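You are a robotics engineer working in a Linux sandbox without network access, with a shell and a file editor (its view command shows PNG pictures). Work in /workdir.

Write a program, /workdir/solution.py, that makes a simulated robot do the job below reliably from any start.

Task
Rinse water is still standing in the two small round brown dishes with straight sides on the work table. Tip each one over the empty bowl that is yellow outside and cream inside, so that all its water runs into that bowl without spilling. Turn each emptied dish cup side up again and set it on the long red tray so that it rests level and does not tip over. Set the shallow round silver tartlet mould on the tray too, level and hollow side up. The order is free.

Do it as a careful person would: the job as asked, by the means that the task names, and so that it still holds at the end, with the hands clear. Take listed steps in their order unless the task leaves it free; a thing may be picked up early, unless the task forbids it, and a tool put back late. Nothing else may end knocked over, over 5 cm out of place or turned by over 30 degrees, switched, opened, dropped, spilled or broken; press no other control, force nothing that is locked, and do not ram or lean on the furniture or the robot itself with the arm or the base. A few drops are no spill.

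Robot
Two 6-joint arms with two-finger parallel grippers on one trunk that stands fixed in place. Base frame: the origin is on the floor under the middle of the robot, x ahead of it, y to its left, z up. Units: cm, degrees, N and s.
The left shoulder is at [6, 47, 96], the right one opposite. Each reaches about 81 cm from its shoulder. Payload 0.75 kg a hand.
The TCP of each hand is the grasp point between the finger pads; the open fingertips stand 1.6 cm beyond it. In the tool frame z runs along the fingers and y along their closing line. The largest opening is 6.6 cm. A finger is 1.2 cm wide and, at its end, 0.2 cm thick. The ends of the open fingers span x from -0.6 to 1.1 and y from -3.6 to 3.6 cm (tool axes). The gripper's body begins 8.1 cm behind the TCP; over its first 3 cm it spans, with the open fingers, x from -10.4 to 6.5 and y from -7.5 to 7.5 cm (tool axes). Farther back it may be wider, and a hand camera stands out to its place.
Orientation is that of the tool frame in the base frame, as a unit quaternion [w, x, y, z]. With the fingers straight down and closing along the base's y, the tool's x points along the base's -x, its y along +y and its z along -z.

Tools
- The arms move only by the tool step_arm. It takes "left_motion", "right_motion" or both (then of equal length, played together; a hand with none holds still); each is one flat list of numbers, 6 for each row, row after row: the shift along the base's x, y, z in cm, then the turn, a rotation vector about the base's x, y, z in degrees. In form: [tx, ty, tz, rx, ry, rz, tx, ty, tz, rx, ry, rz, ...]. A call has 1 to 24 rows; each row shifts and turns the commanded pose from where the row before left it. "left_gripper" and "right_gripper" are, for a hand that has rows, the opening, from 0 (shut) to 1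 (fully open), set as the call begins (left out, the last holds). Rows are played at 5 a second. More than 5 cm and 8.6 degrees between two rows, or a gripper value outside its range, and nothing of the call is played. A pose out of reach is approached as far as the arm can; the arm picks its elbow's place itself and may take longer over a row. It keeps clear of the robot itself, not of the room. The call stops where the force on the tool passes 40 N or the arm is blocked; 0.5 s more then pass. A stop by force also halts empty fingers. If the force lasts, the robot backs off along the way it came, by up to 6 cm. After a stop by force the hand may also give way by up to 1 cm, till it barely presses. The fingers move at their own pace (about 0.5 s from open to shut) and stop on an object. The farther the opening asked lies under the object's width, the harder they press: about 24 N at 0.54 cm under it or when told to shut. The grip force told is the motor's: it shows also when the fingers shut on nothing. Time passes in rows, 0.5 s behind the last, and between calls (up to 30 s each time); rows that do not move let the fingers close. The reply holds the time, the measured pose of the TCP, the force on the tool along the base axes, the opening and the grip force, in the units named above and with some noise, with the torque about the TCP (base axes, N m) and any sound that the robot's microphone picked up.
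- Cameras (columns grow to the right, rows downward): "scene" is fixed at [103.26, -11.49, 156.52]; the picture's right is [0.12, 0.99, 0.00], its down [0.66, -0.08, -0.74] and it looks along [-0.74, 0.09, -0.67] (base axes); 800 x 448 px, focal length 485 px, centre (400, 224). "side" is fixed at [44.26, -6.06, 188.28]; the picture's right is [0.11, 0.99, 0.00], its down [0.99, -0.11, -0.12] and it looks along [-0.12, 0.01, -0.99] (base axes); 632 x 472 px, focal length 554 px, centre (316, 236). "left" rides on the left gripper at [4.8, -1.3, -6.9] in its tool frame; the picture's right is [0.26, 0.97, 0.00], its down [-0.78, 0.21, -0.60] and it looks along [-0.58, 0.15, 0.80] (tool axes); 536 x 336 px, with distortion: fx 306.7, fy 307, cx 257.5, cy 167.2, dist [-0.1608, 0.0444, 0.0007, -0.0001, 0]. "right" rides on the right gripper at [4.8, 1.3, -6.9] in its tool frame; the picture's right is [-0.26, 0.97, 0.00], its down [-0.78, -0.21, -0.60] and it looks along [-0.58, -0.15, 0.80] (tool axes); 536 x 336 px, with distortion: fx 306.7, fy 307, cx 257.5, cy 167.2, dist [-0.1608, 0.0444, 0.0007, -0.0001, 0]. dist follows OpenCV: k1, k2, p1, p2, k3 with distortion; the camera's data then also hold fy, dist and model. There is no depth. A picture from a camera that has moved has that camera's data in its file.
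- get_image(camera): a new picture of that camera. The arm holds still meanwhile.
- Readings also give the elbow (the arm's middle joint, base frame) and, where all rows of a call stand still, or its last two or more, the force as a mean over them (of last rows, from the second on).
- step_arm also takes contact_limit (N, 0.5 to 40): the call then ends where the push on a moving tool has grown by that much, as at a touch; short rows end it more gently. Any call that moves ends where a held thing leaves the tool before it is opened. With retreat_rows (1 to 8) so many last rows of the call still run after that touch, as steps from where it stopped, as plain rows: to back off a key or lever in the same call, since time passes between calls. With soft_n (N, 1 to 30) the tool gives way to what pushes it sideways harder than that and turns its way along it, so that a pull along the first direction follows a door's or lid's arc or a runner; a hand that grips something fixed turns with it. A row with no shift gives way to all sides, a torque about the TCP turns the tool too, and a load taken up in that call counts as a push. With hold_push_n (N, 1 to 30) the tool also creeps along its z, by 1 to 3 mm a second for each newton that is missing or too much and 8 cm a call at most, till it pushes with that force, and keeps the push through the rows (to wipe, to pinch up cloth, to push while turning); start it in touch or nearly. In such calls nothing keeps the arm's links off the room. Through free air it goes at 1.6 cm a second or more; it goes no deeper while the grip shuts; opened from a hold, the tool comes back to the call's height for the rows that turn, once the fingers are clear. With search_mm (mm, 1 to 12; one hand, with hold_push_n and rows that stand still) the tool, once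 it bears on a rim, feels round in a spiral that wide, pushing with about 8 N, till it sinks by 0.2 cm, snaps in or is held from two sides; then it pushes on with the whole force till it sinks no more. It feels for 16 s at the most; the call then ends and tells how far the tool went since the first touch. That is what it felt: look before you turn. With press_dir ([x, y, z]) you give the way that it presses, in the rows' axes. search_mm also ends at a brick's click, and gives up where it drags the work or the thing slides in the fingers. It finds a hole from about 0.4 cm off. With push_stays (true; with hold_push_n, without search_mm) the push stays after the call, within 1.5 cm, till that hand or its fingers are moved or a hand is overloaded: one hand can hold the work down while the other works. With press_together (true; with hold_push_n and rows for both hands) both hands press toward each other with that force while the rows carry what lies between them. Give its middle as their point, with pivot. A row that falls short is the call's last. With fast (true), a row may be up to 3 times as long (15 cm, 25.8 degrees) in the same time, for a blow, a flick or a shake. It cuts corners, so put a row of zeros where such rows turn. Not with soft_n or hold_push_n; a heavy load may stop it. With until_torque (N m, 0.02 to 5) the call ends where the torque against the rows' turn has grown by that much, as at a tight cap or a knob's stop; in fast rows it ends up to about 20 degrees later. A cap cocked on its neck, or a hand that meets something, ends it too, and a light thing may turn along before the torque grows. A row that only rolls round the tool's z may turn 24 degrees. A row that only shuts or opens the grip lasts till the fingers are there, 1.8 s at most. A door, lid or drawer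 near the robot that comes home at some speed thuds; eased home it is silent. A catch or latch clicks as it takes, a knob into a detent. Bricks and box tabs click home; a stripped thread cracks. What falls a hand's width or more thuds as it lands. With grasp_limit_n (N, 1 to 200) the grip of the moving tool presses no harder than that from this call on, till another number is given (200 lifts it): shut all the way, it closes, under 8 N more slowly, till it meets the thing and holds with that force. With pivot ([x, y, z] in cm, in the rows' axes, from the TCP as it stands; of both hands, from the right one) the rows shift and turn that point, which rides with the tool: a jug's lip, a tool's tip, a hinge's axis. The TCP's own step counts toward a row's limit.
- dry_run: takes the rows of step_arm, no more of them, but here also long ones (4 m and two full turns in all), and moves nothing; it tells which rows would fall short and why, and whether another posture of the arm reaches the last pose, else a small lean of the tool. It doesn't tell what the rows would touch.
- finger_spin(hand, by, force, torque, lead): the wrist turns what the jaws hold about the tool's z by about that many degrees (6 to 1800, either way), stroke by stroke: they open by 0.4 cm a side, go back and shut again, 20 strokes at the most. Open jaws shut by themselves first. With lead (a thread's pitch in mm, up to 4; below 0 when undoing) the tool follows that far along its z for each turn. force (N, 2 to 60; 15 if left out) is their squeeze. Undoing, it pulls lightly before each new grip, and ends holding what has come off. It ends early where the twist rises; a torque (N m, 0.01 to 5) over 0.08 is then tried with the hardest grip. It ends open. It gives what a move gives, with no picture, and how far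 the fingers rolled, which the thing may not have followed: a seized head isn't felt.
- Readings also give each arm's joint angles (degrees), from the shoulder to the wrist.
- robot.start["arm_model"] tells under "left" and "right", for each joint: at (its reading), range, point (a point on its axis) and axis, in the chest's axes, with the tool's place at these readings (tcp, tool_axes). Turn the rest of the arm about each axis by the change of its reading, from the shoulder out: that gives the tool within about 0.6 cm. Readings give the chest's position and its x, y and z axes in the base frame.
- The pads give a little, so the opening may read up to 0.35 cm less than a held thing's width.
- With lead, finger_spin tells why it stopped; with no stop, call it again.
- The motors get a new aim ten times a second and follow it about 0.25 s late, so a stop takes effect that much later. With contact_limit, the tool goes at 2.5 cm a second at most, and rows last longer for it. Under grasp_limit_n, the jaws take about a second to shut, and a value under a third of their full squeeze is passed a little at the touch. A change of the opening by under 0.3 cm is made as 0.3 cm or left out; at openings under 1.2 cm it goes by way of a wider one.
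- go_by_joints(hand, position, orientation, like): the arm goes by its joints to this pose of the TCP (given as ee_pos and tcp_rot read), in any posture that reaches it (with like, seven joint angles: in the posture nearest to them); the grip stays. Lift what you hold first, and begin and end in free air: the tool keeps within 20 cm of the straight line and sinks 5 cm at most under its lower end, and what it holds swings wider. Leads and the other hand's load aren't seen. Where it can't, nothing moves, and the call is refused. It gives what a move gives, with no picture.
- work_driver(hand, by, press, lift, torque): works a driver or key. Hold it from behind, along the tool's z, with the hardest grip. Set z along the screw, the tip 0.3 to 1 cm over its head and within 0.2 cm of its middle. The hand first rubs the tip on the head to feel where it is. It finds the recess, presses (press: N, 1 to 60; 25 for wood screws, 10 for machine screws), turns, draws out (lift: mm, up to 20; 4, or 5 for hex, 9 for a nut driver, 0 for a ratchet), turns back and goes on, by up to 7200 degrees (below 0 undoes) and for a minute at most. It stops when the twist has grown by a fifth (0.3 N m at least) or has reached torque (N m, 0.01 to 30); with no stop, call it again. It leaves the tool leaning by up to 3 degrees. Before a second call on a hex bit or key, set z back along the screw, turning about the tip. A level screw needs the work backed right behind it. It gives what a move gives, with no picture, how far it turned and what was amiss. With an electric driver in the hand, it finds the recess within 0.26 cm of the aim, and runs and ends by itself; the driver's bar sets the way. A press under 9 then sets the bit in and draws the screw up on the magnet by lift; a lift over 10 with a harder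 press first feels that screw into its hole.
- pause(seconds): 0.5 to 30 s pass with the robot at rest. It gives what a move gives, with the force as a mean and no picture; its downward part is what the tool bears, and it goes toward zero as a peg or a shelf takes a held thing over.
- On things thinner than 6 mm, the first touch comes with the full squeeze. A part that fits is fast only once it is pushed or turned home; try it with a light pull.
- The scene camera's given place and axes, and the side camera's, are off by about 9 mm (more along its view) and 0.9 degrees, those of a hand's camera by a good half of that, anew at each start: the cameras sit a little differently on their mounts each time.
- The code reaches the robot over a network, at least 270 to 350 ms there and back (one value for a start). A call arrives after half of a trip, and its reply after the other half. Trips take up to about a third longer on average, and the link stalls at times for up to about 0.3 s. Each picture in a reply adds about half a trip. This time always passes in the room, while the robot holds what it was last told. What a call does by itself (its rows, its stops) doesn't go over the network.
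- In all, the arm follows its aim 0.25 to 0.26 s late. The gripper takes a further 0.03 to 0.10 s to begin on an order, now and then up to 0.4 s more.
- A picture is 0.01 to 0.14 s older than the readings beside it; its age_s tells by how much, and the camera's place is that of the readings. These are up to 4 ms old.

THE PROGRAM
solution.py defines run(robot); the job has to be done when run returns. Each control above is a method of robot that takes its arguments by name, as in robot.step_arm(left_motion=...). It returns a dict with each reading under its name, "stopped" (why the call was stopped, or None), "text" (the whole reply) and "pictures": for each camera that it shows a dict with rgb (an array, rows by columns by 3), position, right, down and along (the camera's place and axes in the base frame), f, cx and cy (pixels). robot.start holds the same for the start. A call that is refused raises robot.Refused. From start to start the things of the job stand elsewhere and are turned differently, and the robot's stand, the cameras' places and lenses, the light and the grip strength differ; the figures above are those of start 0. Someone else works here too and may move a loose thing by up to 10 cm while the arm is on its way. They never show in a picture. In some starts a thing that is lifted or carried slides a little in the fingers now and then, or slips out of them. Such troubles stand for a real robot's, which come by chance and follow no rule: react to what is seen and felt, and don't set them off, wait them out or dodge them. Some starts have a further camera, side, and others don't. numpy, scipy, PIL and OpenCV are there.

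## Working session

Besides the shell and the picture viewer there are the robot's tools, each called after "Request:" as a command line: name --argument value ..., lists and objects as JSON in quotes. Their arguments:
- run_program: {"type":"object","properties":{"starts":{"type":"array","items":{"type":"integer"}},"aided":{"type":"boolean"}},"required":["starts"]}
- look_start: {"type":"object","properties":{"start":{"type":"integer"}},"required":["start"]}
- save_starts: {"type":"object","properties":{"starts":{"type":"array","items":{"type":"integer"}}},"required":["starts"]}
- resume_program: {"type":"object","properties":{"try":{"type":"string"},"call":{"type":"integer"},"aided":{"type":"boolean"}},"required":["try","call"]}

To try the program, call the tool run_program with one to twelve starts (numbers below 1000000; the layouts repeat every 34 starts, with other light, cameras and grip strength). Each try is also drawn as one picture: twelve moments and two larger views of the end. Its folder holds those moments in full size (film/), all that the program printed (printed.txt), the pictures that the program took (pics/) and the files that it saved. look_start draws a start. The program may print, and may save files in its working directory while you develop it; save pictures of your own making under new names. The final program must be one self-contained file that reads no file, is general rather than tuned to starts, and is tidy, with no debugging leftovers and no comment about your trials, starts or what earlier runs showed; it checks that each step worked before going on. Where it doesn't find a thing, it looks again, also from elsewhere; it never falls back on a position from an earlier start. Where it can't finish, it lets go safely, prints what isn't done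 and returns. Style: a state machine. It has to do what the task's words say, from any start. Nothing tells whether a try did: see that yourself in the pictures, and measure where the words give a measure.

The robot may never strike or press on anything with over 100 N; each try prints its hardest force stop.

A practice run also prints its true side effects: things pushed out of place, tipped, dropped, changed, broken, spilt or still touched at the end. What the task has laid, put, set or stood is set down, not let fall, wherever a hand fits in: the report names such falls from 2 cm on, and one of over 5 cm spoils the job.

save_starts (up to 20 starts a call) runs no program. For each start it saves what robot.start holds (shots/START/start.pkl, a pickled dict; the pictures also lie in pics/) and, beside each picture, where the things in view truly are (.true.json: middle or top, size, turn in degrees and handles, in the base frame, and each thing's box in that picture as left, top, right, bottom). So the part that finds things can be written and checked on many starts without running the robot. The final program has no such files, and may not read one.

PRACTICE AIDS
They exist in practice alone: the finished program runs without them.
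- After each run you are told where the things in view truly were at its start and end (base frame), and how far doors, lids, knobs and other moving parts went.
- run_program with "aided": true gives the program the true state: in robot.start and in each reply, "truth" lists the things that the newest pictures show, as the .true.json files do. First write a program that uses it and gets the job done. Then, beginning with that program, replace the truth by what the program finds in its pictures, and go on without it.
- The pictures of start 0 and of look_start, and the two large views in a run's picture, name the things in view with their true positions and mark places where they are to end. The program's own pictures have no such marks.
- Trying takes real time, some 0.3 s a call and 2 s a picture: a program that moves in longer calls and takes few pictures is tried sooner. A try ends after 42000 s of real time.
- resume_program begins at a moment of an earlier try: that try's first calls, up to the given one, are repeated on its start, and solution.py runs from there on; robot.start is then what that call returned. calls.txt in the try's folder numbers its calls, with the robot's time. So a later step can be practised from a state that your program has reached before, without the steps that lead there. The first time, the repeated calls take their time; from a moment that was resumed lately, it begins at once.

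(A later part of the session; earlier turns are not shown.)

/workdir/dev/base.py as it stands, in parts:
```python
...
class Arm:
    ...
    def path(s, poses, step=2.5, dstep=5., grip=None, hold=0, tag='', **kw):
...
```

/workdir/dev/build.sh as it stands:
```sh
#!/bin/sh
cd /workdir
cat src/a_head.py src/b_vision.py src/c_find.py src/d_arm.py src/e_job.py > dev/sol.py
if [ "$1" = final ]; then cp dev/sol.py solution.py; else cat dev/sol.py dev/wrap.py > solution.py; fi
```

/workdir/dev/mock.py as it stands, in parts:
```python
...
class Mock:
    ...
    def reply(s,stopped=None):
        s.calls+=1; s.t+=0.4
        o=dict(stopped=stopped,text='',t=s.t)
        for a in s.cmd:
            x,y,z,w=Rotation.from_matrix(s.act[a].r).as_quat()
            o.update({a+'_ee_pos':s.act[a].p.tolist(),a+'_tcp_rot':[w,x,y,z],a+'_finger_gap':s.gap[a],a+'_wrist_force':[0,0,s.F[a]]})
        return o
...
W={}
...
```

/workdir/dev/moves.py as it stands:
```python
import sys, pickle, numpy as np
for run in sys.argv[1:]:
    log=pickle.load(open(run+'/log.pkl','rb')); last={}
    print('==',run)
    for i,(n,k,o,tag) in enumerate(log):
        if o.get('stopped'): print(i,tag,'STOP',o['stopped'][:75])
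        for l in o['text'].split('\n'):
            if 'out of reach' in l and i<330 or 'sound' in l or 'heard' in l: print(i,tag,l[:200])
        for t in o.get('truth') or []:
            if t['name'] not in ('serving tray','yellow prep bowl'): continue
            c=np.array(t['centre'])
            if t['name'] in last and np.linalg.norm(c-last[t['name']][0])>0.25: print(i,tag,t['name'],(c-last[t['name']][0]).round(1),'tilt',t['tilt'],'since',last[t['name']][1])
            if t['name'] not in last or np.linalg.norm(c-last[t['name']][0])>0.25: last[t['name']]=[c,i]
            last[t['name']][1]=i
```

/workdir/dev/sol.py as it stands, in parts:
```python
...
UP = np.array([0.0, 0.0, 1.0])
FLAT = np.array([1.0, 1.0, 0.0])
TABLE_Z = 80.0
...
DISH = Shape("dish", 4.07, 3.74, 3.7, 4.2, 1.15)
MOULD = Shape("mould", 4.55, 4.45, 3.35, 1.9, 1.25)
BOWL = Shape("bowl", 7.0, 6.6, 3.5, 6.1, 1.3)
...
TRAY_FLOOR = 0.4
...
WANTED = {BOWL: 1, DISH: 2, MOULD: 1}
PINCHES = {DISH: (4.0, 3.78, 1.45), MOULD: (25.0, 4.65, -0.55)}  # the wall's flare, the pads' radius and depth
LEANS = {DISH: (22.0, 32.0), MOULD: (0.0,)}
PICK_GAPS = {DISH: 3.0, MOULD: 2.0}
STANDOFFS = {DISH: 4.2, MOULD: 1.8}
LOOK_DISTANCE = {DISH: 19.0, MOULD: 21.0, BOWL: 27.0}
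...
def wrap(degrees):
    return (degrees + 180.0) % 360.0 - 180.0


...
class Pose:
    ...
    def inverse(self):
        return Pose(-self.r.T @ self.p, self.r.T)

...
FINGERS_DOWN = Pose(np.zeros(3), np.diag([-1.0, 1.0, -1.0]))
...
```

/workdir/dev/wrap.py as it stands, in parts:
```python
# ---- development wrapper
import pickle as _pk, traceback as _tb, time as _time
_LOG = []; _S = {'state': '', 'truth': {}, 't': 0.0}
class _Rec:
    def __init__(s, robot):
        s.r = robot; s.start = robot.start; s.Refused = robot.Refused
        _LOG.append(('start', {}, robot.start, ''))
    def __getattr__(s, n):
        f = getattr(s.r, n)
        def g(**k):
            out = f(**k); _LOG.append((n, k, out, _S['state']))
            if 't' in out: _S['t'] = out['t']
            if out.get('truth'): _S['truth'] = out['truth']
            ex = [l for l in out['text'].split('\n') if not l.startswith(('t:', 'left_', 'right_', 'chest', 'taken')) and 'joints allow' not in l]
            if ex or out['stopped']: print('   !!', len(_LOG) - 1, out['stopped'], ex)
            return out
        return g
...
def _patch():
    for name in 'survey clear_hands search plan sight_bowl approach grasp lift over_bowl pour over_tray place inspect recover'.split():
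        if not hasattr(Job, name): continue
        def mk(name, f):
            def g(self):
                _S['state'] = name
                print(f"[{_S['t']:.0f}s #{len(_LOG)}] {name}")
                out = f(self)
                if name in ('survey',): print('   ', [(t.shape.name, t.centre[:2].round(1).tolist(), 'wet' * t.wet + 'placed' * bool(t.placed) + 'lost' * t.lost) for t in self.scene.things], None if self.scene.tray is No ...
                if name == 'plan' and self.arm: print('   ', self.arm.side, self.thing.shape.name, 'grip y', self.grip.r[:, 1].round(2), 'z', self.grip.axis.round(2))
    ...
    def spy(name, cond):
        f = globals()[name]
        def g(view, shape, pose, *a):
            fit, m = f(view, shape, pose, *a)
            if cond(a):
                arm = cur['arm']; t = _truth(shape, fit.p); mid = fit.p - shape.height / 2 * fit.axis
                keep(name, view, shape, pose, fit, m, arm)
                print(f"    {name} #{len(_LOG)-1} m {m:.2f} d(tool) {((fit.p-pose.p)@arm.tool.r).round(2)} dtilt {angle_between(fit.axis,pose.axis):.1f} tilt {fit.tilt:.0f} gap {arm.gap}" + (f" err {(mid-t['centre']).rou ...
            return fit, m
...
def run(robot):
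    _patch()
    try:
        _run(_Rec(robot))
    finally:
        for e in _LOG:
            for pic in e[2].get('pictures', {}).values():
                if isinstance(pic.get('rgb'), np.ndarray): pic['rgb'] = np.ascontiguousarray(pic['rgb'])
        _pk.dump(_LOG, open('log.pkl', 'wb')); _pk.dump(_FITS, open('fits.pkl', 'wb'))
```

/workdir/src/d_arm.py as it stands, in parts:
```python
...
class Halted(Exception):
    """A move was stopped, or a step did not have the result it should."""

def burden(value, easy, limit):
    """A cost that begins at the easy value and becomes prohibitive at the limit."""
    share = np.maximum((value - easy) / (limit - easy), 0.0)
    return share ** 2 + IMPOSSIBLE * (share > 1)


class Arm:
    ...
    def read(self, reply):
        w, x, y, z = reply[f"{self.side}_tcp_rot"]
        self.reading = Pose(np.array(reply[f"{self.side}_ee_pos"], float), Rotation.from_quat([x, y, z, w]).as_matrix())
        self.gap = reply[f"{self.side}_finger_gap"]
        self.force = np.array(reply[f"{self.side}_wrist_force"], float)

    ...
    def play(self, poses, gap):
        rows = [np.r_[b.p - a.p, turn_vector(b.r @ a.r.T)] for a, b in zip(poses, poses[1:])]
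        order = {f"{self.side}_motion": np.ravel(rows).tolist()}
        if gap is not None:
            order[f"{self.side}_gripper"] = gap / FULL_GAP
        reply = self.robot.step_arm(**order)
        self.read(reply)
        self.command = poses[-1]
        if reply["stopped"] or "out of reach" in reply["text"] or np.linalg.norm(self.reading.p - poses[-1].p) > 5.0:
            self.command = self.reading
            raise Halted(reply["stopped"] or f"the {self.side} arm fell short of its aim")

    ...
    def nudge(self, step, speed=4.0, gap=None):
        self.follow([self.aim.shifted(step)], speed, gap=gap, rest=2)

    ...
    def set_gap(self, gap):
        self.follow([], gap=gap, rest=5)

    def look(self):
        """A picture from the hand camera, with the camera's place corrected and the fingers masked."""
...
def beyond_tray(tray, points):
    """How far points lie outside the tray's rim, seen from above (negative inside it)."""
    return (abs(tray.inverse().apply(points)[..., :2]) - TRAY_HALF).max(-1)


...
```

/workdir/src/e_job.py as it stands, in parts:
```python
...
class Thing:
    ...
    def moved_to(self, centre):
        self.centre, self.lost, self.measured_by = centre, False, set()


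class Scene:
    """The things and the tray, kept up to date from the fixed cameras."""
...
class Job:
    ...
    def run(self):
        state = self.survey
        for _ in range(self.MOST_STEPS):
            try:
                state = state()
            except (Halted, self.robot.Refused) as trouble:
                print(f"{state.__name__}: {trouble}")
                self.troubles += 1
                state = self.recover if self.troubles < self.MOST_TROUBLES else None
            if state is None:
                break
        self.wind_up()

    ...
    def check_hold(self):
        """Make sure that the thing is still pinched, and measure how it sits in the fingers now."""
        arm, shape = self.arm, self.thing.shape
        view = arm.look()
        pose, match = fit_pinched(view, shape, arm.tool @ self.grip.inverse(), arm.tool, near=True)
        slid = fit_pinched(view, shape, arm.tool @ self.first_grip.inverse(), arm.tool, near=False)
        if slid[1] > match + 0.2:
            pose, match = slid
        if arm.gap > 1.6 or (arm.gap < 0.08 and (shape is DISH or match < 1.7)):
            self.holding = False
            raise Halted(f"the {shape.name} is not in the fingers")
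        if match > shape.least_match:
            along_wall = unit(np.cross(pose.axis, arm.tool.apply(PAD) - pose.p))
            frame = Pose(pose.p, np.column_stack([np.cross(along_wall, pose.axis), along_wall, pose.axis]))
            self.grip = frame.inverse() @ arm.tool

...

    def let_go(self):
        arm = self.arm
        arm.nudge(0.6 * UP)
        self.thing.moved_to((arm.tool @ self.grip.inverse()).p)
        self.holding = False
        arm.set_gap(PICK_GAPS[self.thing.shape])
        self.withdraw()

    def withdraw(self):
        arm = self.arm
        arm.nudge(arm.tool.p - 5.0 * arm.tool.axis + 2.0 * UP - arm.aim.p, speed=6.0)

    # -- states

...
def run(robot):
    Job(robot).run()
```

```bash
cd /workdir; export OMP_NUM_THREADS=1 OPENBLAS_NUM_THREADS=1
python - <<'EOF'
import re
p='src/e_job.py'; s=open(p).read()
s=s.replace('''        if arm.gap > 1.6 or (arm.gap < 0.08 and (shape is DISH or match < 1.7)):
            self.holding = False
            raise Halted(f"the {shape.name} is not in the fingers")
''','''        if arm.gap > 1.6 or (arm.gap < 0.08 and (shape is DISH or match < 1.7)):
            raise Dropped(f"the {shape.name} is not in the fingers")
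''')
s=s.replace('''                print(f"{state.__name__}: {trouble}")
                self.troubles += 1
''','''                print(f"{state.__name__}: {trouble}")
                if self.holding and isinstance(trouble, Dropped):
                    self.note_release()
                self.troubles += 1
''')
s=s.replace('''    def let_go(self):
        arm = self.arm
        arm.nudge(0.6 * UP)
        self.thing.moved_to((arm.tool @ self.grip.inverse()).p)
        self.holding = False
        arm.set_gap(PICK_GAPS[self.thing.shape])
        self.withdraw()
''','''    def let_go(self):
        self.arm.nudge(0.6 * UP)
        self.note_release()
        self.arm.set_gap(PICK_GAPS[self.thing.shape])
        self.withdraw()

    def note_release(self):
        """The thing is no longer held: expect it on whatever lies under the hand."""
        centre = (self.arm.tool @ self.grip.inverse()).p
        floor = TABLE_Z + TRAY_FLOOR * (beyond_tray(self.scene.tray, centre) < 0)
        self.thing.moved_to(centre * FLAT + (floor + self.thing.shape.height) * UP)
        self.holding = False
''')
open(p,'w').write(s)
p='src/d_arm.py'; s=open(p).read()
s=s.replace('''def burden(value''','''class Dropped(Halted):
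    """The thing is not, or no longer, in the fingers."""


def burden(value''',1)
s=s.replace('''            raise Halted(reply["stopped"] or f"the {self.side} arm fell short of its aim")''','''            reason = reply["stopped"] or f"the {self.side} arm fell short of its aim"
            raise (Dropped if "left the tool" in reason else Halted)(reason)''')
open(p,'w').write(s)

p='dev/wrap.py'; s=open(p).read()
s=s.replace("import pickle as _pk,","import builtins as _bi, pickle as _pk,")
s=s.replace("class _Rec:","""_DBG = []
def _dbg(*a): _DBG.append(' '.join(map(str, a)))
def print(*a): _dbg('>>>', *a); _bi.print(f"[{_S['t']:.0f}s #{len(_LOG)-1}]", *[str(x)[:110] for x in a])
class _Rec:""",1)
head,tail=s.split("class _Rec:")
tail=tail.replace("print(","_dbg(")
tail=tail.replace("'survey clear_hands search plan sight_bowl approach grasp","'survey clear_hands search plan sight_bowl approach line_up grasp")
tail=tail.replace("and 'joints allow' not in l]","and 'joints allow' not in l and 'stops so far' not in l]")
tail=tail.replace("""        s.r = robot; s.start = robot.start; s.Refused = robot.Refused
""","""        s.r = robot; s.start = robot.start; s.Refused = robot.Refused
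        if int(round(robot.start['left_ee_pos'][0] * 100 + robot.start['right_ee_pos'][1] * 100)) % 2 and 'side' in s.start['pictures']:
            s.start = dict(s.start, pictures={k: v for k, v in s.start['pictures'].items() if k != 'side'}); print('(side camera hidden)')
""")
tail=tail.replace("        _pk.dump(_LOG,","        open('debug.txt', 'w').write('\\n'.join(_DBG) + '\\n')\n        _pk.dump(_LOG,")
open(p,'w').write(head+"class _Rec:"+tail)
EOF
grep -h "left the tool" runs/009_start*/printed.txt | head -3
sh dev/build.sh; timeout 500 python dev/mock.py "{'slip':1,'stop':1}" 'range(0,14)' | cut -c1-250
cat > /tmp/w.py <<'EOF'
import sys,os; sys.path.insert(0,'/workdir/dev'); sys.path.insert(0,'/workdir')
import mock, solution, sol
for n in 'find_vessels find_tray mount_error holds_water fit_standing fit_pinched'.split(): setattr(solution,n,getattr(sol,n))
for n in 'DISH MOULD BOWL WANTED PINCHES LEANS PICK_GAPS STANDOFFS LOOK_DISTANCE Pose FINGERS_DOWN'.split(): setattr(solution,n,getattr(sol,n))
solution.Scene.look.__defaults__=(tuple(sol.WANTED),)
r=mock.W['r']=mock.Mock(3,{},0); os.chdir('/tmp'); solution.run(r)
EOF
python /tmp/w.py; head -30 /tmp/debug.txt; rm /tmp/log.pkl
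```

```text
   !! 61 stopped in row 8 (right hand): the held thing left the tool; the commanded pose is now the measured one ['stopped in row 8 (right hand): the held thing left the tool; the commanded pose is now the measured one']
lift: stopped in row 8 (right hand): the held thing left the tool; the commanded pose is now the measured one
   !! 108 stopped in row 6 (right hand): the held thing left the tool; the commanded pose is now the measured one ['stopped in row 6 (right hand): the held thing left the tool; the commanded pose is now the measured one']
0 FAIL t 380 calls 254 pics 124 least 1.1 cpu 3 ['SLIP', 'let dish fall 8.2', 'STOPh'] pour: the held thing left the tool | approach: the dish is not where it was seen | pour: force | Not done: the dish was not found; a dish is not emptied
1 FAIL t 326 calls 219 pics 109 least 1.1 cpu 2 ['SLIP', 'let dish fall 8.2'] pour: the held thing left the tool | approach: the dish is not where it was seen | Not done: the dish was not found; a dish is not emptied
2 OK t 244 calls 161 pics 69 least 0.9 cpu 2 ['SLIP'] place: the held thing left the tool
3 OK t 232 calls 151 pics 68 least 0.3 cpu 2 ['STOP', 'SLIP', 'let dish fall 6.4'] approach: force | over_tray: the held thing left the tool
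4 OK t 233 calls 152 pics 69 least 1.1 cpu 2 ['SLIP', 'let dish fall 1.3'] place: the held thing left the tool
5 OK t 230 calls 151 pics 69 least 1.0 cpu 2 ['STOP', 'SLIP'] line_up: force | grasp: the held thing left the tool
6 OK t 226 calls 149 pics 64 least 1.1 cpu 2 ['STOPh', 'SLIP'] over_bowl: force | recover: the held thing left the tool
7 OK t 201 calls 130 pics 58 least 1.1 cpu 1 [] 
8 OK t 201 calls 130 pics 58 least 1.1 cpu 1 [] 
9 FAIL t 403 calls 259 pics 125 least 1.1 cpu 2 ['STOPh', 'SLIP', 'let dish fall 9.4'] pour: force | pour: the held thing left the tool | approach: the dish is not where it was seen | Not done: the dish was not found; a dish is not on the tray
10 FAIL t 383 calls 255 pics 124 least 1.1 cpu 2 ['SLIP', 'let dish fall 7.9', 'STOP'] pour: the held thing left the tool | approach: the dish is not where it was seen | place: force | Not done: the dish was not found; a dish is not on the tray
11 OK t 201 calls 130 pics 58 least 1.1 cpu 1 [] 
12 OK t 252 calls 164 pics 71 least 1.1 cpu 2 ['STOPh'] pour: force
13 OK t 274 calls 179 pics 75 least 0.9 cpu 2 ['SLIP', 'STOP'] grasp: the held thing left the tool | place: force
[0s #-1] (side camera hidden)
>>> (side camera hidden)
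[0s #1] survey
   !! 1 None ['']
    [('dish', [36.0, 16.2], 'wet'), ('dish', [35.0, -23.7], 'wet'), ('mould', [39.4, 43.1], ''), ('bowl', [35.5, -6.8], '')] [54.   3.5]
[0s #2] plan
   !! 2 None ['']
    left mould grip y [ 0.91  0.   -0.42] z [-0.42  0.   -0.91]
[4s #3] approach
   !! 3 None ['']
   !! 4 None ['']
    measure #4 mould m -0.35 [39.4 43.1 81.9] moved [ 0.  0. -0.] tilt 0.0 skew [0. 0. 0.] mount [0. 0. 0.] 0.90
   !! 5 None ['']
[8s #6] line_up
   !! 6 None ['']
   !! 7 None ['']
    fit_standing #7 m 2.20 d(tool) [ 0. -0. -0.] dtilt 0.0 tilt 0 gap 3.2
[11s #8] grasp
   !! 8 None ['']
      nudge [ 0.58 -0.49 -1.63] -> z 82.72 lag [0. 0. 0.] Fz 0.0
   !! 9 None ['']
      nudge [-0.  -0.  -0.3] -> z 82.42 lag [0. 0. 0.] Fz 0.0
   !! 10 None ['']
      nudge [-0.  -0.  -0.3] -> z 82.12 lag [0. 0. 0.] Fz 0.0
   !! 11 None ['']
      nudge [-0.  -0.  -0.3] -> z 81.91 lag [0.   0.   0.09] Fz 2.3270052765600013
   !! 12 None ['']
   !! 13 None ['']Traceback (most recent call last):
  File "/tmp/w.py", line 6, in <module>
    r=mock.W['r']=mock.Mock(3,{},0); os.chdir('/tmp'); solution.run(r)
                                                       ~~~~~~~~~~~~^^^
  File "/workdir/solution.py", line 1316, in run
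    _run(_Rec(robot))
    ~~~~^^^^^^^^^^^^^
  File "/workdir/solution.py", line 1234, in run
    Job(robot).run()
    ~~~~~~~~~~~~~~^^
  File "/workdir/solution.py", line 909, in run
    state = state()
  File "/workdir/solution.py", line 1273, in g
    out = f(self)
  File "/workdir/solution.py", line 1134, in grasp
    self.check_hold()
    ~~~~~~~~~~~~~~~^^
  File "/workdir/solution.py", line 965, in check_hold
    pose, match = fit_pinched(view, shape, arm.tool @ self.grip.inverse(), arm.tool, near=True)
                  ~~~~~~~~~~~^^^^^^^^^^^^^^^^^^^^^^^^^^^^^^^^^^^^^^^^^^^^^^^^^^^^^^^^^^^^^^^^^^
TypeError: _patch.<locals>.spy.<locals>.g() got an unexpected keyword argument 'near'
```

```bash
cd /workdir; export OMP_NUM_THREADS=1 OPENBLAS_NUM_THREADS=1
sed -i 's/def g(view, shape, pose, \*a):/def g(view, shape, pose, *a, **k):/; s/fit, m = f(view, shape, pose, \*a)/fit, m = f(view, shape, pose, *a, **k)/; s/f"    {name} #{len(_LOG)-1} m/f"    {name}{k or str()} #{len(_LOG)-1} m/; s/ex = \[l for l in out\[.text.\].split(.\\n.) if not/ex = [l for l in out["text"].split("\\n") if l and not/' dev/wrap.py; sh dev/build.sh; python /tmp/w.py; sed -n 1,60p /tmp/debug.txt | cut -c1-150; rm -f /tmp/log.pkl
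```

```text
[0s #-1] (side camera hidden)
[194s #115] Done: both dishes are emptied and on the tray with the mould.
>>> (side camera hidden)
[0s #1] survey
    [('dish', [36.0, 16.2], 'wet'), ('dish', [35.0, -23.7], 'wet'), ('mould', [39.4, 43.1], ''), ('bowl', [35.5, -6.8], '')] [54.   3.5]
[0s #2] plan
    left mould grip y [ 0.91  0.   -0.42] z [-0.42  0.   -0.91]
[4s #3] approach
    measure #4 mould m -0.35 [39.4 43.1 81.9] moved [ 0.  0. -0.] tilt 0.0 skew [0. 0. 0.] mount [0. 0. 0.] 0.90
[8s #6] line_up
    fit_standing #7 m 2.20 d(tool) [ 0. -0. -0.] dtilt 0.0 tilt 0 gap 3.2
[11s #8] grasp
      nudge [ 0.58 -0.49 -1.63] -> z 82.72 lag [0. 0. 0.] Fz 0.0
      nudge [-0.  -0.  -0.3] -> z 82.42 lag [0. 0. 0.] Fz 0.0
      nudge [-0.  -0.  -0.3] -> z 82.12 lag [0. 0. 0.] Fz 0.0
      nudge [-0.  -0.  -0.3] -> z 81.91 lag [0.   0.   0.09] Fz 2.3270052765600013
    fit_pinched{'near': True} #13 m 2.20 d(tool) [ 0.   -0.34 -0.73] dtilt 0.0 tilt 0 gap 0.4
    fit_pinched{'near': False} #13 m 2.20 d(tool) [ 0.   -0.34 -0.73] dtilt 0.0 tilt 0 gap 0.4
[20s #14] lift
      nudge [0.   0.   3.89] -> z 85.71 lag [0. 0. 0.] Fz 0.0
    fit_pinched{'near': True} #15 m 2.20 d(tool) [-0.  0. -0.] dtilt 0.0 tilt 0 gap 0.4
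    fit_pinched{'near': False} #15 m 2.20 d(tool) [ 0.   -0.34 -0.73] dtilt 0.0 tilt 0 gap 0.4
[23s #16] over_tray
    fit_pinched{'near': True} #17 m 2.20 d(tool) [ 0.  0. -0.] dtilt 0.0 tilt 0 gap 0.4
    fit_pinched{'near': False} #17 m 2.20 d(tool) [ 0.   -0.34 -0.73] dtilt 0.0 tilt 0 gap 0.4
[27s #19] place
      nudge [ 0.   0.  -1.7] -> z 83.61 lag [0. 0. 0.] Fz 0.0
      nudge [-0.  -0.  -0.3] -> z 83.31 lag [0. 0. 0.] Fz 0.0
      nudge [-0.  -0.  -0.3] -> z 83.01 lag [0. 0. 0.] Fz 0.0
      nudge [-0.  -0.  -0.3] -> z 82.71 lag [0. 0. 0.] Fz 0.0
      nudge [-0.  -0.  -0.3] -> z 82.41 lag [0. 0. 0.] Fz 0.0
      nudge [-0.  -0.  -0.3] -> z 82.31 lag [0.  0.  0.2] Fz 5.000000000000071
      nudge [-0.  -0.  -0.3] -> z 82.31 lag [0.  0.  0.5] Fz 12.5
      nudge [0.  0.  0.6] -> z 82.41 lag [0. 0. 0.] Fz 0.0
      nudge [-1.83  1.06  6.53] -> z 88.95 lag [0. 0. 0.] Fz 0.0
[45s #30] inspect
    measure #31 mould m -0.35 [54.  21.  82.3] moved [-0.  0. -0.] tilt 0.0 skew [ 0. -0.  0.] mount [0. 0. 0.] 0.90
[48s #32] survey
    [('dish', [36.0, 16.2], 'wet'), ('dish', [35.0, -23.7], 'wet'), ('mould', [54.0, 21.0], 'placed'), ('bowl', [35.5, -6.8], '')] [54.   3.5]
[48s #33] plan
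    left dish grip y [-1.    0.    0.07] z [-0.06  0.53 -0.85]
[48s #33] sight_bowl
    measure #34 bowl m -0.17 [35.5 -6.8 86.1] moved [ 0. -0. -0.] tilt 0.0 skew [0. 0. 0.] mount [0. 0. 0.] 0.90
[54s #36] approach
    measure #37 dish m -0.28 [36.  16.2 84.2] moved [ 0. -0. -0.] tilt 0.0 skew [0. 0. 0.] mount [0. 0. 0.] 0.90 wet True
[57s #39] line_up
    fit_standing #40 m 2.20 d(tool) [ 0. -0. -0.] dtilt 0.0 tilt 0 gap 4.2
[60s #41] grasp
      nudge [ 0.25 -2.23 -3.55] -> z 83.19 lag [0. 0. 0.] Fz 0.0
    fit_pinched{'near': True} #43 m 2.20 d(tool) [-0.  0. -0.] dtilt 0.0 tilt 0 gap 0.4
    fit_pinched{'near': False} #43 m 2.20 d(tool) [-0.  0. -0.] dtilt 0.0 tilt 0 gap 0.4
[65s #44] lift
      nudge [0.  0.  3.8] -> z 86.99 lag [0. 0. 0.] Fz 0.0
    fit_pinched{'near': True} #45 m 2.20 d(tool) [ 0. -0.  0.] dtilt 0.0 tilt 0 gap 0.4
    fit_pinched{'near': False} #45 m 2.20 d(tool) [-0.  0. -0.] dtilt 0.0 tilt 0 gap 0.4
[68s #46] over_bowl
    fit_pinched{'near': True} #47 m 2.20 d(tool) [ 0. -0.  0.] dtilt 0.0 tilt 0 gap 0.4
    fit_pinched{'near': False} #47 m 2.20 d(tool) [ 0.  0. -0.] dtilt 0.0 tilt 0 gap 0.4
[73s #49] pour
    fit_pinched{'near': True} #50 m 2.20 d(tool) [ 0. -0.  0.] dtilt 0.0 tilt 18 gap 0.4
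    fit_pinched{'near': False} #50 m 2.20 d(tool) [ 0.  0. -0.] dtilt 0.0 tilt 18 gap 0.4
    fit_pinched{'near': True} #52 m 2.20 d(tool) [-0. -0. -0.] dtilt 0.0 tilt 68 gap 0.4
```

Request:
run_program --starts '[4,5,6,7,8,12,15,19,24,27,31,33]' --aided true

```text
start 4: the program ran to its end; ended at 232 s after 125 calls; force stops 0; side effects: none; picture: runs/010_start4/film.png
truly, at the start (base frame, cm): ramekin middle [39.1, 17.3, 82.1], turned -59.0 degrees; yellow prep bowl middle [40.4, -4.0, 83.1], turned 91.0 degrees; serving tray middle [59.0, 3.5, 81.4], turned 180.0 degrees; ramekin middle [38.8, -31.5, 82.1], turned -11.0 degrees; tartlet mould middle [41.1, 43.9, 81.0], turned 5.0 degrees
truly, at the end (base frame, cm): ramekin middle [57.7, 8.9, 82.5], turned -104.0 degrees; yellow prep bowl middle [40.4, -4.0, 83.1], turned 91.0 degrees; serving tray middle [58.7, 3.7, 81.4], turned -179.0 degrees; ramekin middle [58.3, -8.0, 82.5], turned 39.0 degrees; tartlet mould middle [57.9, 21.0, 81.4], turned 1.0 degrees
truly, parts that move: pepper mill crank turns from 0 (shut) to 360 (open) degrees: -0 at the start, -0 to -0 on the way, -0 at the end; cherry stoner plunger slides from 0 (shut) to 34 (open) mm: -0 at the start, -0 to -0 on the way, -0 at the end; dial turns from 0 (shut) to 355 (open) degrees: 0 at the start, 0 to 0 on the way, 0 at the end; nutcracker lever turns from 0 (shut) to 75 (open) degrees: -0 at the start, -0 to -0 on the way, -0 at the end
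[0s #-1] (side camera hidden)
[232s #125] Done: both dishes are emptied and on the tray with the mould.

start 5: the program ran to its end; ended at 339 s after 181 calls; force stops 0; side effects: none; picture: runs/010_start5/film.png
truly, at the start (base frame, cm): ramekin middle [35.1, 23.5, 82.1], turned -53.0 degrees; yellow prep bowl middle [35.8, 3.3, 83.1], turned 93.0 degrees; serving tray middle [54.0, 3.5, 81.4], turned 180.0 degrees; ramekin middle [35.2, -25.9, 82.1], turned 115.0 degrees; tartlet mould middle [41.8, 45.5, 81.0], turned 175.0 degrees; cherry stoner plunger middle [71.0, 26.0, 96.8], slid to -0.0 (shut 0.0, open 3.4)
truly, at the end (base frame, cm): ramekin middle [52.9, 9.0, 82.5], turned -97.0 degrees; yellow prep bowl middle [35.8, 3.3, 83.1], turned 93.0 degrees; serving tray middle [54.0, 3.5, 81.4], turned -180.0 degrees; ramekin middle [53.9, -9.0, 82.5], turned 81.0 degrees; tartlet mould middle [54.1, 21.7, 81.4], turned -175.0 degrees
truly, parts that move: cherry stoner plunger slides from 0 (shut) to 34 (open) mm: -0 at the start, -0 to -0 on the way, -0 at the end; pepper mill crank turns from 0 (shut) to 360 (open) degrees: -0 at the start, -0 to -0 on the way, -0 at the end; dial turns from 0 (shut) to 355 (open) degrees: 0 at the start, 0 to 0 on the way, 0 at the end; nutcracker lever turns from 0 (shut) to 75 (open) degrees: -0 at the start, -0 to -0 on the way, -0 at the end
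[0s #-1] (side camera hidden)
[94s #54] over_bowl: stopped in row 5 (left hand): the held thing left the tool; the commanded pose is now the measured 
[250s #133] over_tray: the tray does not stay in one place
[339s #181] Done: both dishes are emptied and on the tray with the mould.

start 6: the program ran to its end; ended at 230 s after 130 calls; force stops 0; side effects: none; picture: runs/010_start6/film.png
truly, at the start (base frame, cm): ramekin middle [33.7, 5.6, 82.1], turned 171.0 degrees; yellow prep bowl middle [35.4, -8.3, 83.1], turned -174.0 degrees; serving tray middle [54.0, -1.5, 81.4], turned -180.0 degrees; ramekin middle [35.0, -23.8, 82.1], turned -168.0 degrees; tartlet mould middle [35.6, 37.5, 81.0], turned -110.0 degrees
truly, at the end (base frame, cm): ramekin middle [53.4, -7.6, 82.5], turned 180.0 degrees; yellow prep bowl middle [35.4, -8.3, 83.1], turned -174.0 degrees; serving tray middle [53.7, -1.2, 81.4], turned -179.0 degrees; ramekin middle [53.6, -18.4, 82.5], turned -148.0 degrees; tartlet mould middle [53.0, 14.6, 81.4], turned -75.0 degrees
truly, parts that move: pepper mill crank turns from 0 (shut) to 360 (open) degrees: -0 at the start, -0 to -0 on the way, -0 at the end; cherry stoner plunger slides from 0 (shut) to 34 (open) mm: -0 at the start, -0 to -0 on the way, -0 at the end; dial turns from 0 (shut) to 355 (open) degrees: 0 at the start, 0 to 0 on the way, 0 at the end; nutcracker lever turns from 0 (shut) to 75 (open) degrees: -0 at the start, -0 to -0 on the way, -0 at the end
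[228s #130] Done: both dishes are emptied and on the tray with the mould.

start 7: the program ran to its end; ended at 253 s after 144 calls; force stops 0; side effects: none; picture: runs/010_start7/film.png
truly, at the start (base frame, cm): ramekin middle [41.6, 18.5, 82.1], turned -14.0 degrees; yellow prep bowl middle [41.0, -5.0, 83.1], turned 90.0 degrees; serving tray middle [59.0, -1.5, 81.4], turned 180.0 degrees; ramekin middle [41.7, -37.5, 82.1], turned 3.0 degrees; tartlet mould middle [55.8, 34.9, 81.0], turned 2.0 degrees
truly, at the end (base frame, cm): ramekin middle [57.7, 7.1, 82.5], turned -59.0 degrees; yellow prep bowl middle [43.7, -2.8, 83.1], turned 87.0 degrees; serving tray middle [59.1, -0.4, 81.4], turned -179.0 degrees; ramekin middle [58.4, -15.4, 82.5], turned -31.0 degrees; tartlet mould middle [58.8, 18.6, 81.4], turned -14.0 degrees
truly, parts that move: pepper mill crank turns from 0 (shut) to 360 (open) degrees: -0 at the start, -0 to -0 on the way, -0 at the end; cherry stoner plunger slides from 0 (shut) to 34 (open) mm: -0 at the start, -0 to -0 on the way, -0 at the end; dial turns from 0 (shut) to 355 (open) degrees: 0 at the start, 0 to 0 on the way, 0 at the end; coffee mill crank turns from 0 (shut) to 360 (open) degrees: -0 at the start, -0 to -0 on the way, -0 at the end; nutcracker lever turns from 0 (shut) to 75 (open) degrees: -0 at the start, -0 to -0 on the way, -0 at the end
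[251s #144] Done: both dishes are emptied and on the tray with the mould.

start 8: the program ran to its end; ended at 371 s after 198 calls; force stops 1, the hardest at 40 N; side effects: something was spilt; picture: runs/010_start8/film.png
truly, at the start (base frame, cm): ramekin middle [36.5, 16.2, 82.1], turned 165.0 degrees; yellow prep bowl middle [36.0, -5.0, 83.1], turned 90.0 degrees; serving tray middle [54.0, -1.5, 81.4], turned 180.0 degrees; ramekin middle [44.3, -33.8, 82.1], turned 152.0 degrees; tartlet mould middle [46.0, 32.7, 81.0], turned -150.0 degrees; cherry stoner plunger middle [71.0, 21.0, 96.8], slid to -0.0 (shut 0.0, open 3.4)
truly, at the end (base frame, cm): ramekin middle [52.8, 4.8, 82.5], turned 141.0 degrees; yellow prep bowl middle [36.0, -5.0, 83.1], turned 90.0 degrees; serving tray middle [53.1, 0.6, 81.4], turned -179.0 degrees; ramekin middle [53.1, -9.2, 82.5], turned -160.0 degrees; tartlet mould middle [52.9, 18.6, 81.4], turned 172.0 degrees
truly, parts that move: cherry stoner plunger slides from 0 (shut) to 34 (open) mm: -0 at the start, -0 to -0 on the way, -0 at the end; pepper mill crank turns from 0 (shut) to 360 (open) degrees: -0 at the start, -0 to -0 on the way, -0 at the end; dial turns from 0 (shut) to 355 (open) degrees: 0 at the start, 0 to 0 on the way, 0 at the end; nutcracker lever turns from 0 (shut) to 75 (open) degrees: -0 at the start, -0 to -0 on the way, -0 at the end
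[19s #10] line_up: the mould has left its place
[108s #64] grasp: stopped in row 9 (left hand): the force on the tool passed its limit at 40 N (the readings are from aft
[203s #112] inspect: the dish is not where it was seen
[369s #198] Done: both dishes are emptied and on the tray with the mould.

start 12: the program ran to its end; ended at 258 s after 147 calls; force stops 0; side effects: none; picture: runs/010_start12/film.png
truly, at the start (base frame, cm): ramekin middle [36.0, 17.3, 82.1], turned 24.0 degrees; yellow prep bowl middle [35.5, 0.6, 83.1], turned 178.0 degrees; serving tray middle [54.0, -1.5, 81.4], turned 180.0 degrees; ramekin middle [34.0, -17.8, 82.1], turned 30.0 degrees; tartlet mould middle [48.0, 31.8, 81.0], turned -113.0 degrees; cherry stoner plunger middle [71.0, 21.0, 96.8], slid to -0.0 (shut 0.0, open 3.4); pepper mill crank middle [65.0, 41.6, 95.5], turned to -0.0 degrees (shut 0.0, open 360.0)
truly, at the end (base frame, cm): ramekin middle [52.8, 4.7, 82.5], turned 67.0 degrees; yellow prep bowl middle [35.5, 0.6, 83.1], turned 178.0 degrees; serving tray middle [53.6, -1.0, 81.4], turned -179.0 degrees; ramekin middle [53.4, -9.2, 82.5], turned 48.0 degrees; tartlet mould middle [53.0, 16.6, 81.4], turned -141.0 degrees
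truly, parts that move: cherry stoner plunger slides from 0 (shut) to 34 (open) mm: -0 at the start, -0 to -0 on the way, -0 at the end; pepper mill crank turns from 0 (shut) to 360 (open) degrees: -0 at the start, -0 to -0 on the way, -0 at the end; dial turns from 0 (shut) to 355 (open) degrees: 0 at the start, 0 to 0 on the way, 0 at the end; nutcracker lever turns from 0 (shut) to 75 (open) degrees: -0 at the start, -0 to -0 on the way, -0 at the end
[18s #10] line_up: the mould has left its place
[256s #147] Done: both dishes are emptied and on the tray with the mould.

start 15: the program ran to its end; ended at 282 s after 154 calls; force stops 0; side effects: none; picture: runs/010_start15/film.png
truly, at the start (base frame, cm): ramekin middle [34.2, 12.5, 82.1], turned -74.0 degrees; yellow prep bowl middle [36.0, -5.0, 83.1], turned 90.0 degrees; serving tray middle [54.0, -1.5, 81.4], turned 180.0 degrees; ramekin middle [45.7, -33.5, 82.1], turned 153.0 degrees; tartlet mould middle [49.4, 32.6, 81.0], turned 44.0 degrees
truly, at the end (base frame, cm): ramekin middle [53.9, -8.5, 82.5], turned -105.0 degrees; yellow prep bowl middle [36.0, -5.0, 83.1], turned 90.0 degrees; serving tray middle [54.0, -1.5, 81.4], turned -180.0 degrees; ramekin middle [53.7, -19.2, 82.5], turned 126.0 degrees; tartlet mould middle [52.7, 17.7, 81.4], turned 60.0 degrees
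truly, parts that move: pepper mill crank turns from 0 (shut) to 360 (open) degrees: -0 at the start, -0 to -0 on the way, -0 at the end; cherry stoner plunger slides from 0 (shut) to 34 (open) mm: -0 at the start, -0 to -0 on the way, -0 at the end; dial turns from 0 (shut) to 355 (open) degrees: 0 at the start, 0 to 0 on the way, 0 at the end; salad spinner basket turns from 0 (shut) to 360 (open) degrees: -0 at the start, -0 to -0 on the way, -0 at the end; nutcracker lever turns from 0 (shut) to 75 (open) degrees: -0 at the start, -0 to -0 on the way, -0 at the end; coffee mill crank turns from 0 (shut) to 360 (open) degrees: -0 at the start, -0 to -0 on the way, -0 at the end
[20s #10] line_up: the mould has left its place
[280s #154] Done: both dishes are emptied and on the tray with the mould.

start 19: the program ran to its end; ended at 228 s after 124 calls; force stops 0; side effects: none; picture: runs/010_start19/film.png
truly, at the start (base frame, cm): ramekin middle [35.7, 15.3, 82.1], turned 57.0 degrees; yellow prep bowl middle [35.4, -11.0, 83.1], turned -174.0 degrees; serving tray middle [54.0, -1.5, 81.4], turned 180.0 degrees; ramekin middle [35.1, -37.8, 82.1], turned 105.0 degrees; tartlet mould middle [42.4, 33.2, 81.0], turned -8.0 degrees
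truly, at the end (base frame, cm): ramekin middle [52.5, -8.0, 82.5], turned 11.0 degrees; yellow prep bowl middle [35.4, -11.0, 83.1], turned -174.0 degrees; serving tray middle [54.0, -1.5, 81.4], turned -180.0 degrees; ramekin middle [53.2, -18.4, 82.5], turned 86.0 degrees; tartlet mould middle [53.2, 14.9, 81.4], turned -69.0 degrees
truly, parts that move: pepper mill crank turns from 0 (shut) to 360 (open) degrees: -0 at the start, -0 to -0 on the way, -0 at the end; cherry stoner plunger slides from 0 (shut) to 34 (open) mm: -0 at the start, -0 to -0 on the way, -0 at the end; dial turns from 0 (shut) to 355 (open) degrees: 0 at the start, 0 to 0 on the way, 0 at the end; nutcracker lever turns from 0 (shut) to 75 (open) degrees: -0 at the start, -0 to -0 on the way, -0 at the end
[0s #-1] (side camera hidden)
[228s #124] Done: both dishes are emptied and on the tray with the mould.

start 24: the program ran to its end; ended at 259 s after 147 calls; force stops 0; side effects: none; picture: runs/010_start24/film.png
truly, at the start (base frame, cm): ramekin middle [34.2, 9.8, 82.1], turned 122.0 degrees; yellow prep bowl middle [35.6, -5.4, 83.1], turned -90.0 degrees; serving tray middle [54.0, -1.5, 81.4], turned -180.0 degrees; ramekin middle [48.6, -33.8, 82.1], turned -62.0 degrees; tartlet mould middle [41.3, 35.1, 81.0], turned -48.0 degrees
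truly, at the end (base frame, cm): ramekin middle [54.2, -10.8, 82.5], turned 107.0 degrees; yellow prep bowl middle [35.6, -5.4, 83.1], turned -90.0 degrees; serving tray middle [53.4, -0.8, 81.4], turned -179.0 degrees; ramekin middle [51.3, 0.1, 82.5], turned -87.0 degrees; tartlet mould middle [53.9, 15.8, 81.4], turned -23.0 degrees
truly, parts that move: pepper mill crank turns from 0 (shut) to 360 (open) degrees: -0 at the start, -0 to -0 on the way, -0 at the end; cherry stoner plunger slides from 0 (shut) to 34 (open) mm: -0 at the start, -0 to -0 on the way, -0 at the end; dial turns from 0 (shut) to 355 (open) degrees: 0 at the start, 0 to 0 on the way, 0 at the end; nutcracker lever turns from 0 (shut) to 75 (open) degrees: -0 at the start, -0 to -0 on the way, -0 at the end; coffee mill crank turns from 0 (shut) to 360 (open) degrees: -0 at the start, -0 to -0 on the way, -0 at the end
[166s #97] grasp: a finger has met the dish's rim
[258s #147] Done: both dishes are emptied and on the tray with the mould.

start 27: the program ran to its end; ended at 248 s after 130 calls; force stops 0; side effects: none; picture: runs/010_start27/film.png
truly, at the start (base frame, cm): ramekin middle [34.7, 12.3, 82.1], turned 19.0 degrees; yellow prep bowl middle [36.0, -5.0, 83.1], turned 90.0 degrees; serving tray middle [54.0, -1.5, 81.4], turned 180.0 degrees; ramekin middle [46.1, -35.3, 82.1], turned 53.0 degrees; tartlet mould middle [44.8, 32.7, 81.0], turned 75.0 degrees
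truly, at the end (base frame, cm): ramekin middle [53.4, -8.0, 82.5], turned -4.0 degrees; yellow prep bowl middle [36.0, -5.0, 83.1], turned 90.0 degrees; serving tray middle [53.3, -0.8, 81.4], turned -179.0 degrees; ramekin middle [54.2, -19.0, 82.5], turned 87.0 degrees; tartlet mould middle [53.4, 16.9, 81.4], turned 41.0 degrees
truly, parts that move: pepper mill crank turns from 0 (shut) to 360 (open) degrees: -0 at the start, -0 to -0 on the way, -0 at the end; cherry stoner plunger slides from 0 (shut) to 34 (open) mm: -0 at the start, -0 to -0 on the way, -0 at the end; dial turns from 0 (shut) to 355 (open) degrees: 0 at the start, 0 to 0 on the way, 0 at the end; nutcracker lever turns from 0 (shut) to 75 (open) degrees: -0 at the start, -0 to -0 on the way, -0 at the end
[0s #-1] (side camera hidden)
[17s #8] line_up: the mould has left its place
[248s #130] Done: both dishes are emptied and on the tray with the mould.

start 31: the program ran to its end; ended at 347 s after 180 calls; force stops 0; side effects: something was spilt; picture: runs/010_start31/film.png
truly, at the start (base frame, cm): ramekin middle [42.0, 18.1, 82.1], turned 63.0 degrees; yellow prep bowl middle [41.0, 0.0, 83.1], turned 90.0 degrees; serving tray middle [59.0, 3.5, 81.4], turned -180.0 degrees; ramekin middle [42.4, -32.3, 82.1], turned 94.0 degrees; tartlet mould middle [54.5, 44.4, 81.0], turned 171.0 degrees
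truly, at the end (base frame, cm): ramekin middle [58.3, 10.6, 82.5], turned 11.0 degrees; yellow prep bowl middle [41.0, 0.0, 83.1], turned 90.0 degrees; serving tray middle [59.0, 3.5, 81.4], turned -180.0 degrees; ramekin middle [57.9, -10.0, 82.5], turned 155.0 degrees; tartlet mould middle [57.0, 22.7, 81.4], turned 175.0 degrees
truly, parts that move: pepper mill crank turns from 0 (shut) to 360 (open) degrees: -0 at the start, -0 to -0 on the way, -0 at the end; cherry stoner plunger slides from 0 (shut) to 34 (open) mm: -0 at the start, -0 to -0 on the way, -0 at the end; salad spinner basket turns from 0 (shut) to 360 (open) degrees: -0 at the start, -0 to -0 on the way, -0 at the end; dial turns from 0 (shut) to 355 (open) degrees: 0 at the start, 0 to 0 on the way, 0 at the end; nutcracker lever turns from 0 (shut) to 75 (open) degrees: -0 at the start, -0 to -0 on the way, -0 at the end
[0s #-1] (side camera hidden)
[80s #49] sight_bowl: the bowl is not where it was seen
[166s #91] inspect: the dish is not where it was seen
[191s #100] grasp: a finger has met the dish's rim
[346s #180] Done: both dishes are emptied and on the tray with the mould.

start 33: the program ran to its end; ended at 231 s after 127 calls; force stops 0; side effects: none; picture: runs/010_start33/film.png
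truly, at the start (base frame, cm): ramekin middle [41.9, 17.1, 82.1], turned -77.0 degrees; yellow prep bowl middle [41.0, 0.0, 83.1], turned 90.0 degrees; serving tray middle [59.0, 3.5, 81.4], turned 180.0 degrees; ramekin middle [43.5, -19.5, 82.1], turned 179.0 degrees; tartlet mould middle [42.2, 30.5, 81.0], turned 180.0 degrees
truly, at the end (base frame, cm): ramekin middle [58.6, 9.4, 82.5], turned -119.0 degrees; yellow prep bowl middle [41.0, 0.0, 83.1], turned 90.0 degrees; serving tray middle [58.9, 3.5, 81.4], turned -180.0 degrees; ramekin middle [58.6, -11.9, 82.5], turned 145.0 degrees; tartlet mould middle [58.1, 20.9, 81.4], turned -146.0 degrees
truly, parts that move: pepper mill crank turns from 0 (shut) to 360 (open) degrees: -0 at the start, -0 to -0 on the way, -0 at the end; cherry stoner plunger slides from 0 (shut) to 34 (open) mm: -0 at the start, -0 to -0 on the way, -0 at the end; dial turns from 0 (shut) to 355 (open) degrees: 0 at the start, 0 to 0 on the way, 0 at the end; nutcracker lever turns from 0 (shut) to 75 (open) degrees: -0 at the start, -0 to -0 on the way, -0 at the end
[0s #-1] (side camera hidden)
[230s #127] Done: both dishes are emptied and on the tray with the mould.
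```

```bash
cd /workdir; export OMP_NUM_THREADS=1 OPENBLAS_NUM_THREADS=1; mkdir -p src_v2; cp src/* src_v2/; python dev/moves.py runs/010_start* | cut -c1-160
```

```text
== runs/010_start12
49 place serving tray [-0.4  0.5  0. ] tilt 0 since 48
== runs/010_start15
== runs/010_start19
== runs/010_start24
38 place serving tray [-0.6  0.7  0. ] tilt 0 since 37
== runs/010_start27
43 place serving tray [-0.7  0.7  0. ] tilt 0 since 42
== runs/010_start31
== runs/010_start33
== runs/010_start4
32 place serving tray [-0.3  0.2  0. ] tilt 0 since 31
== runs/010_start5
54 over_bowl STOP stopped in row 5 (left hand): the held thing left the tool; the commanded p
== runs/010_start6
36 place serving tray [-0.3  0.3  0. ] tilt 0 since 35
== runs/010_start7
38 place serving tray [-0.1  0.3  0. ] tilt 0 since 37
39 place serving tray [-0.3  0.7  0. ] tilt 0 since 38
63 pour yellow prep bowl [-0.2 -0.1  0.2] tilt 3 since 62
65 pour yellow prep bowl [ 0.2  0.1 -0.2] tilt 0 since 64
70 over_tray yellow prep bowl [2.7 2.2 0. ] tilt 0 since 69
70 over_tray serving tray [0.4 0.1 0. ] tilt 0 since 69
== runs/010_start8
48 place serving tray [-0.2  0.2  0. ] tilt 0 since 47
49 place serving tray [-0.4  0.4  0. ] tilt 0 since 48
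64 grasp STOP stopped in row 9 (left hand): the force on the tool passed its limit at 40 
114 recover serving tray [-0.3  1.5  0. ] tilt 0 since 113
```

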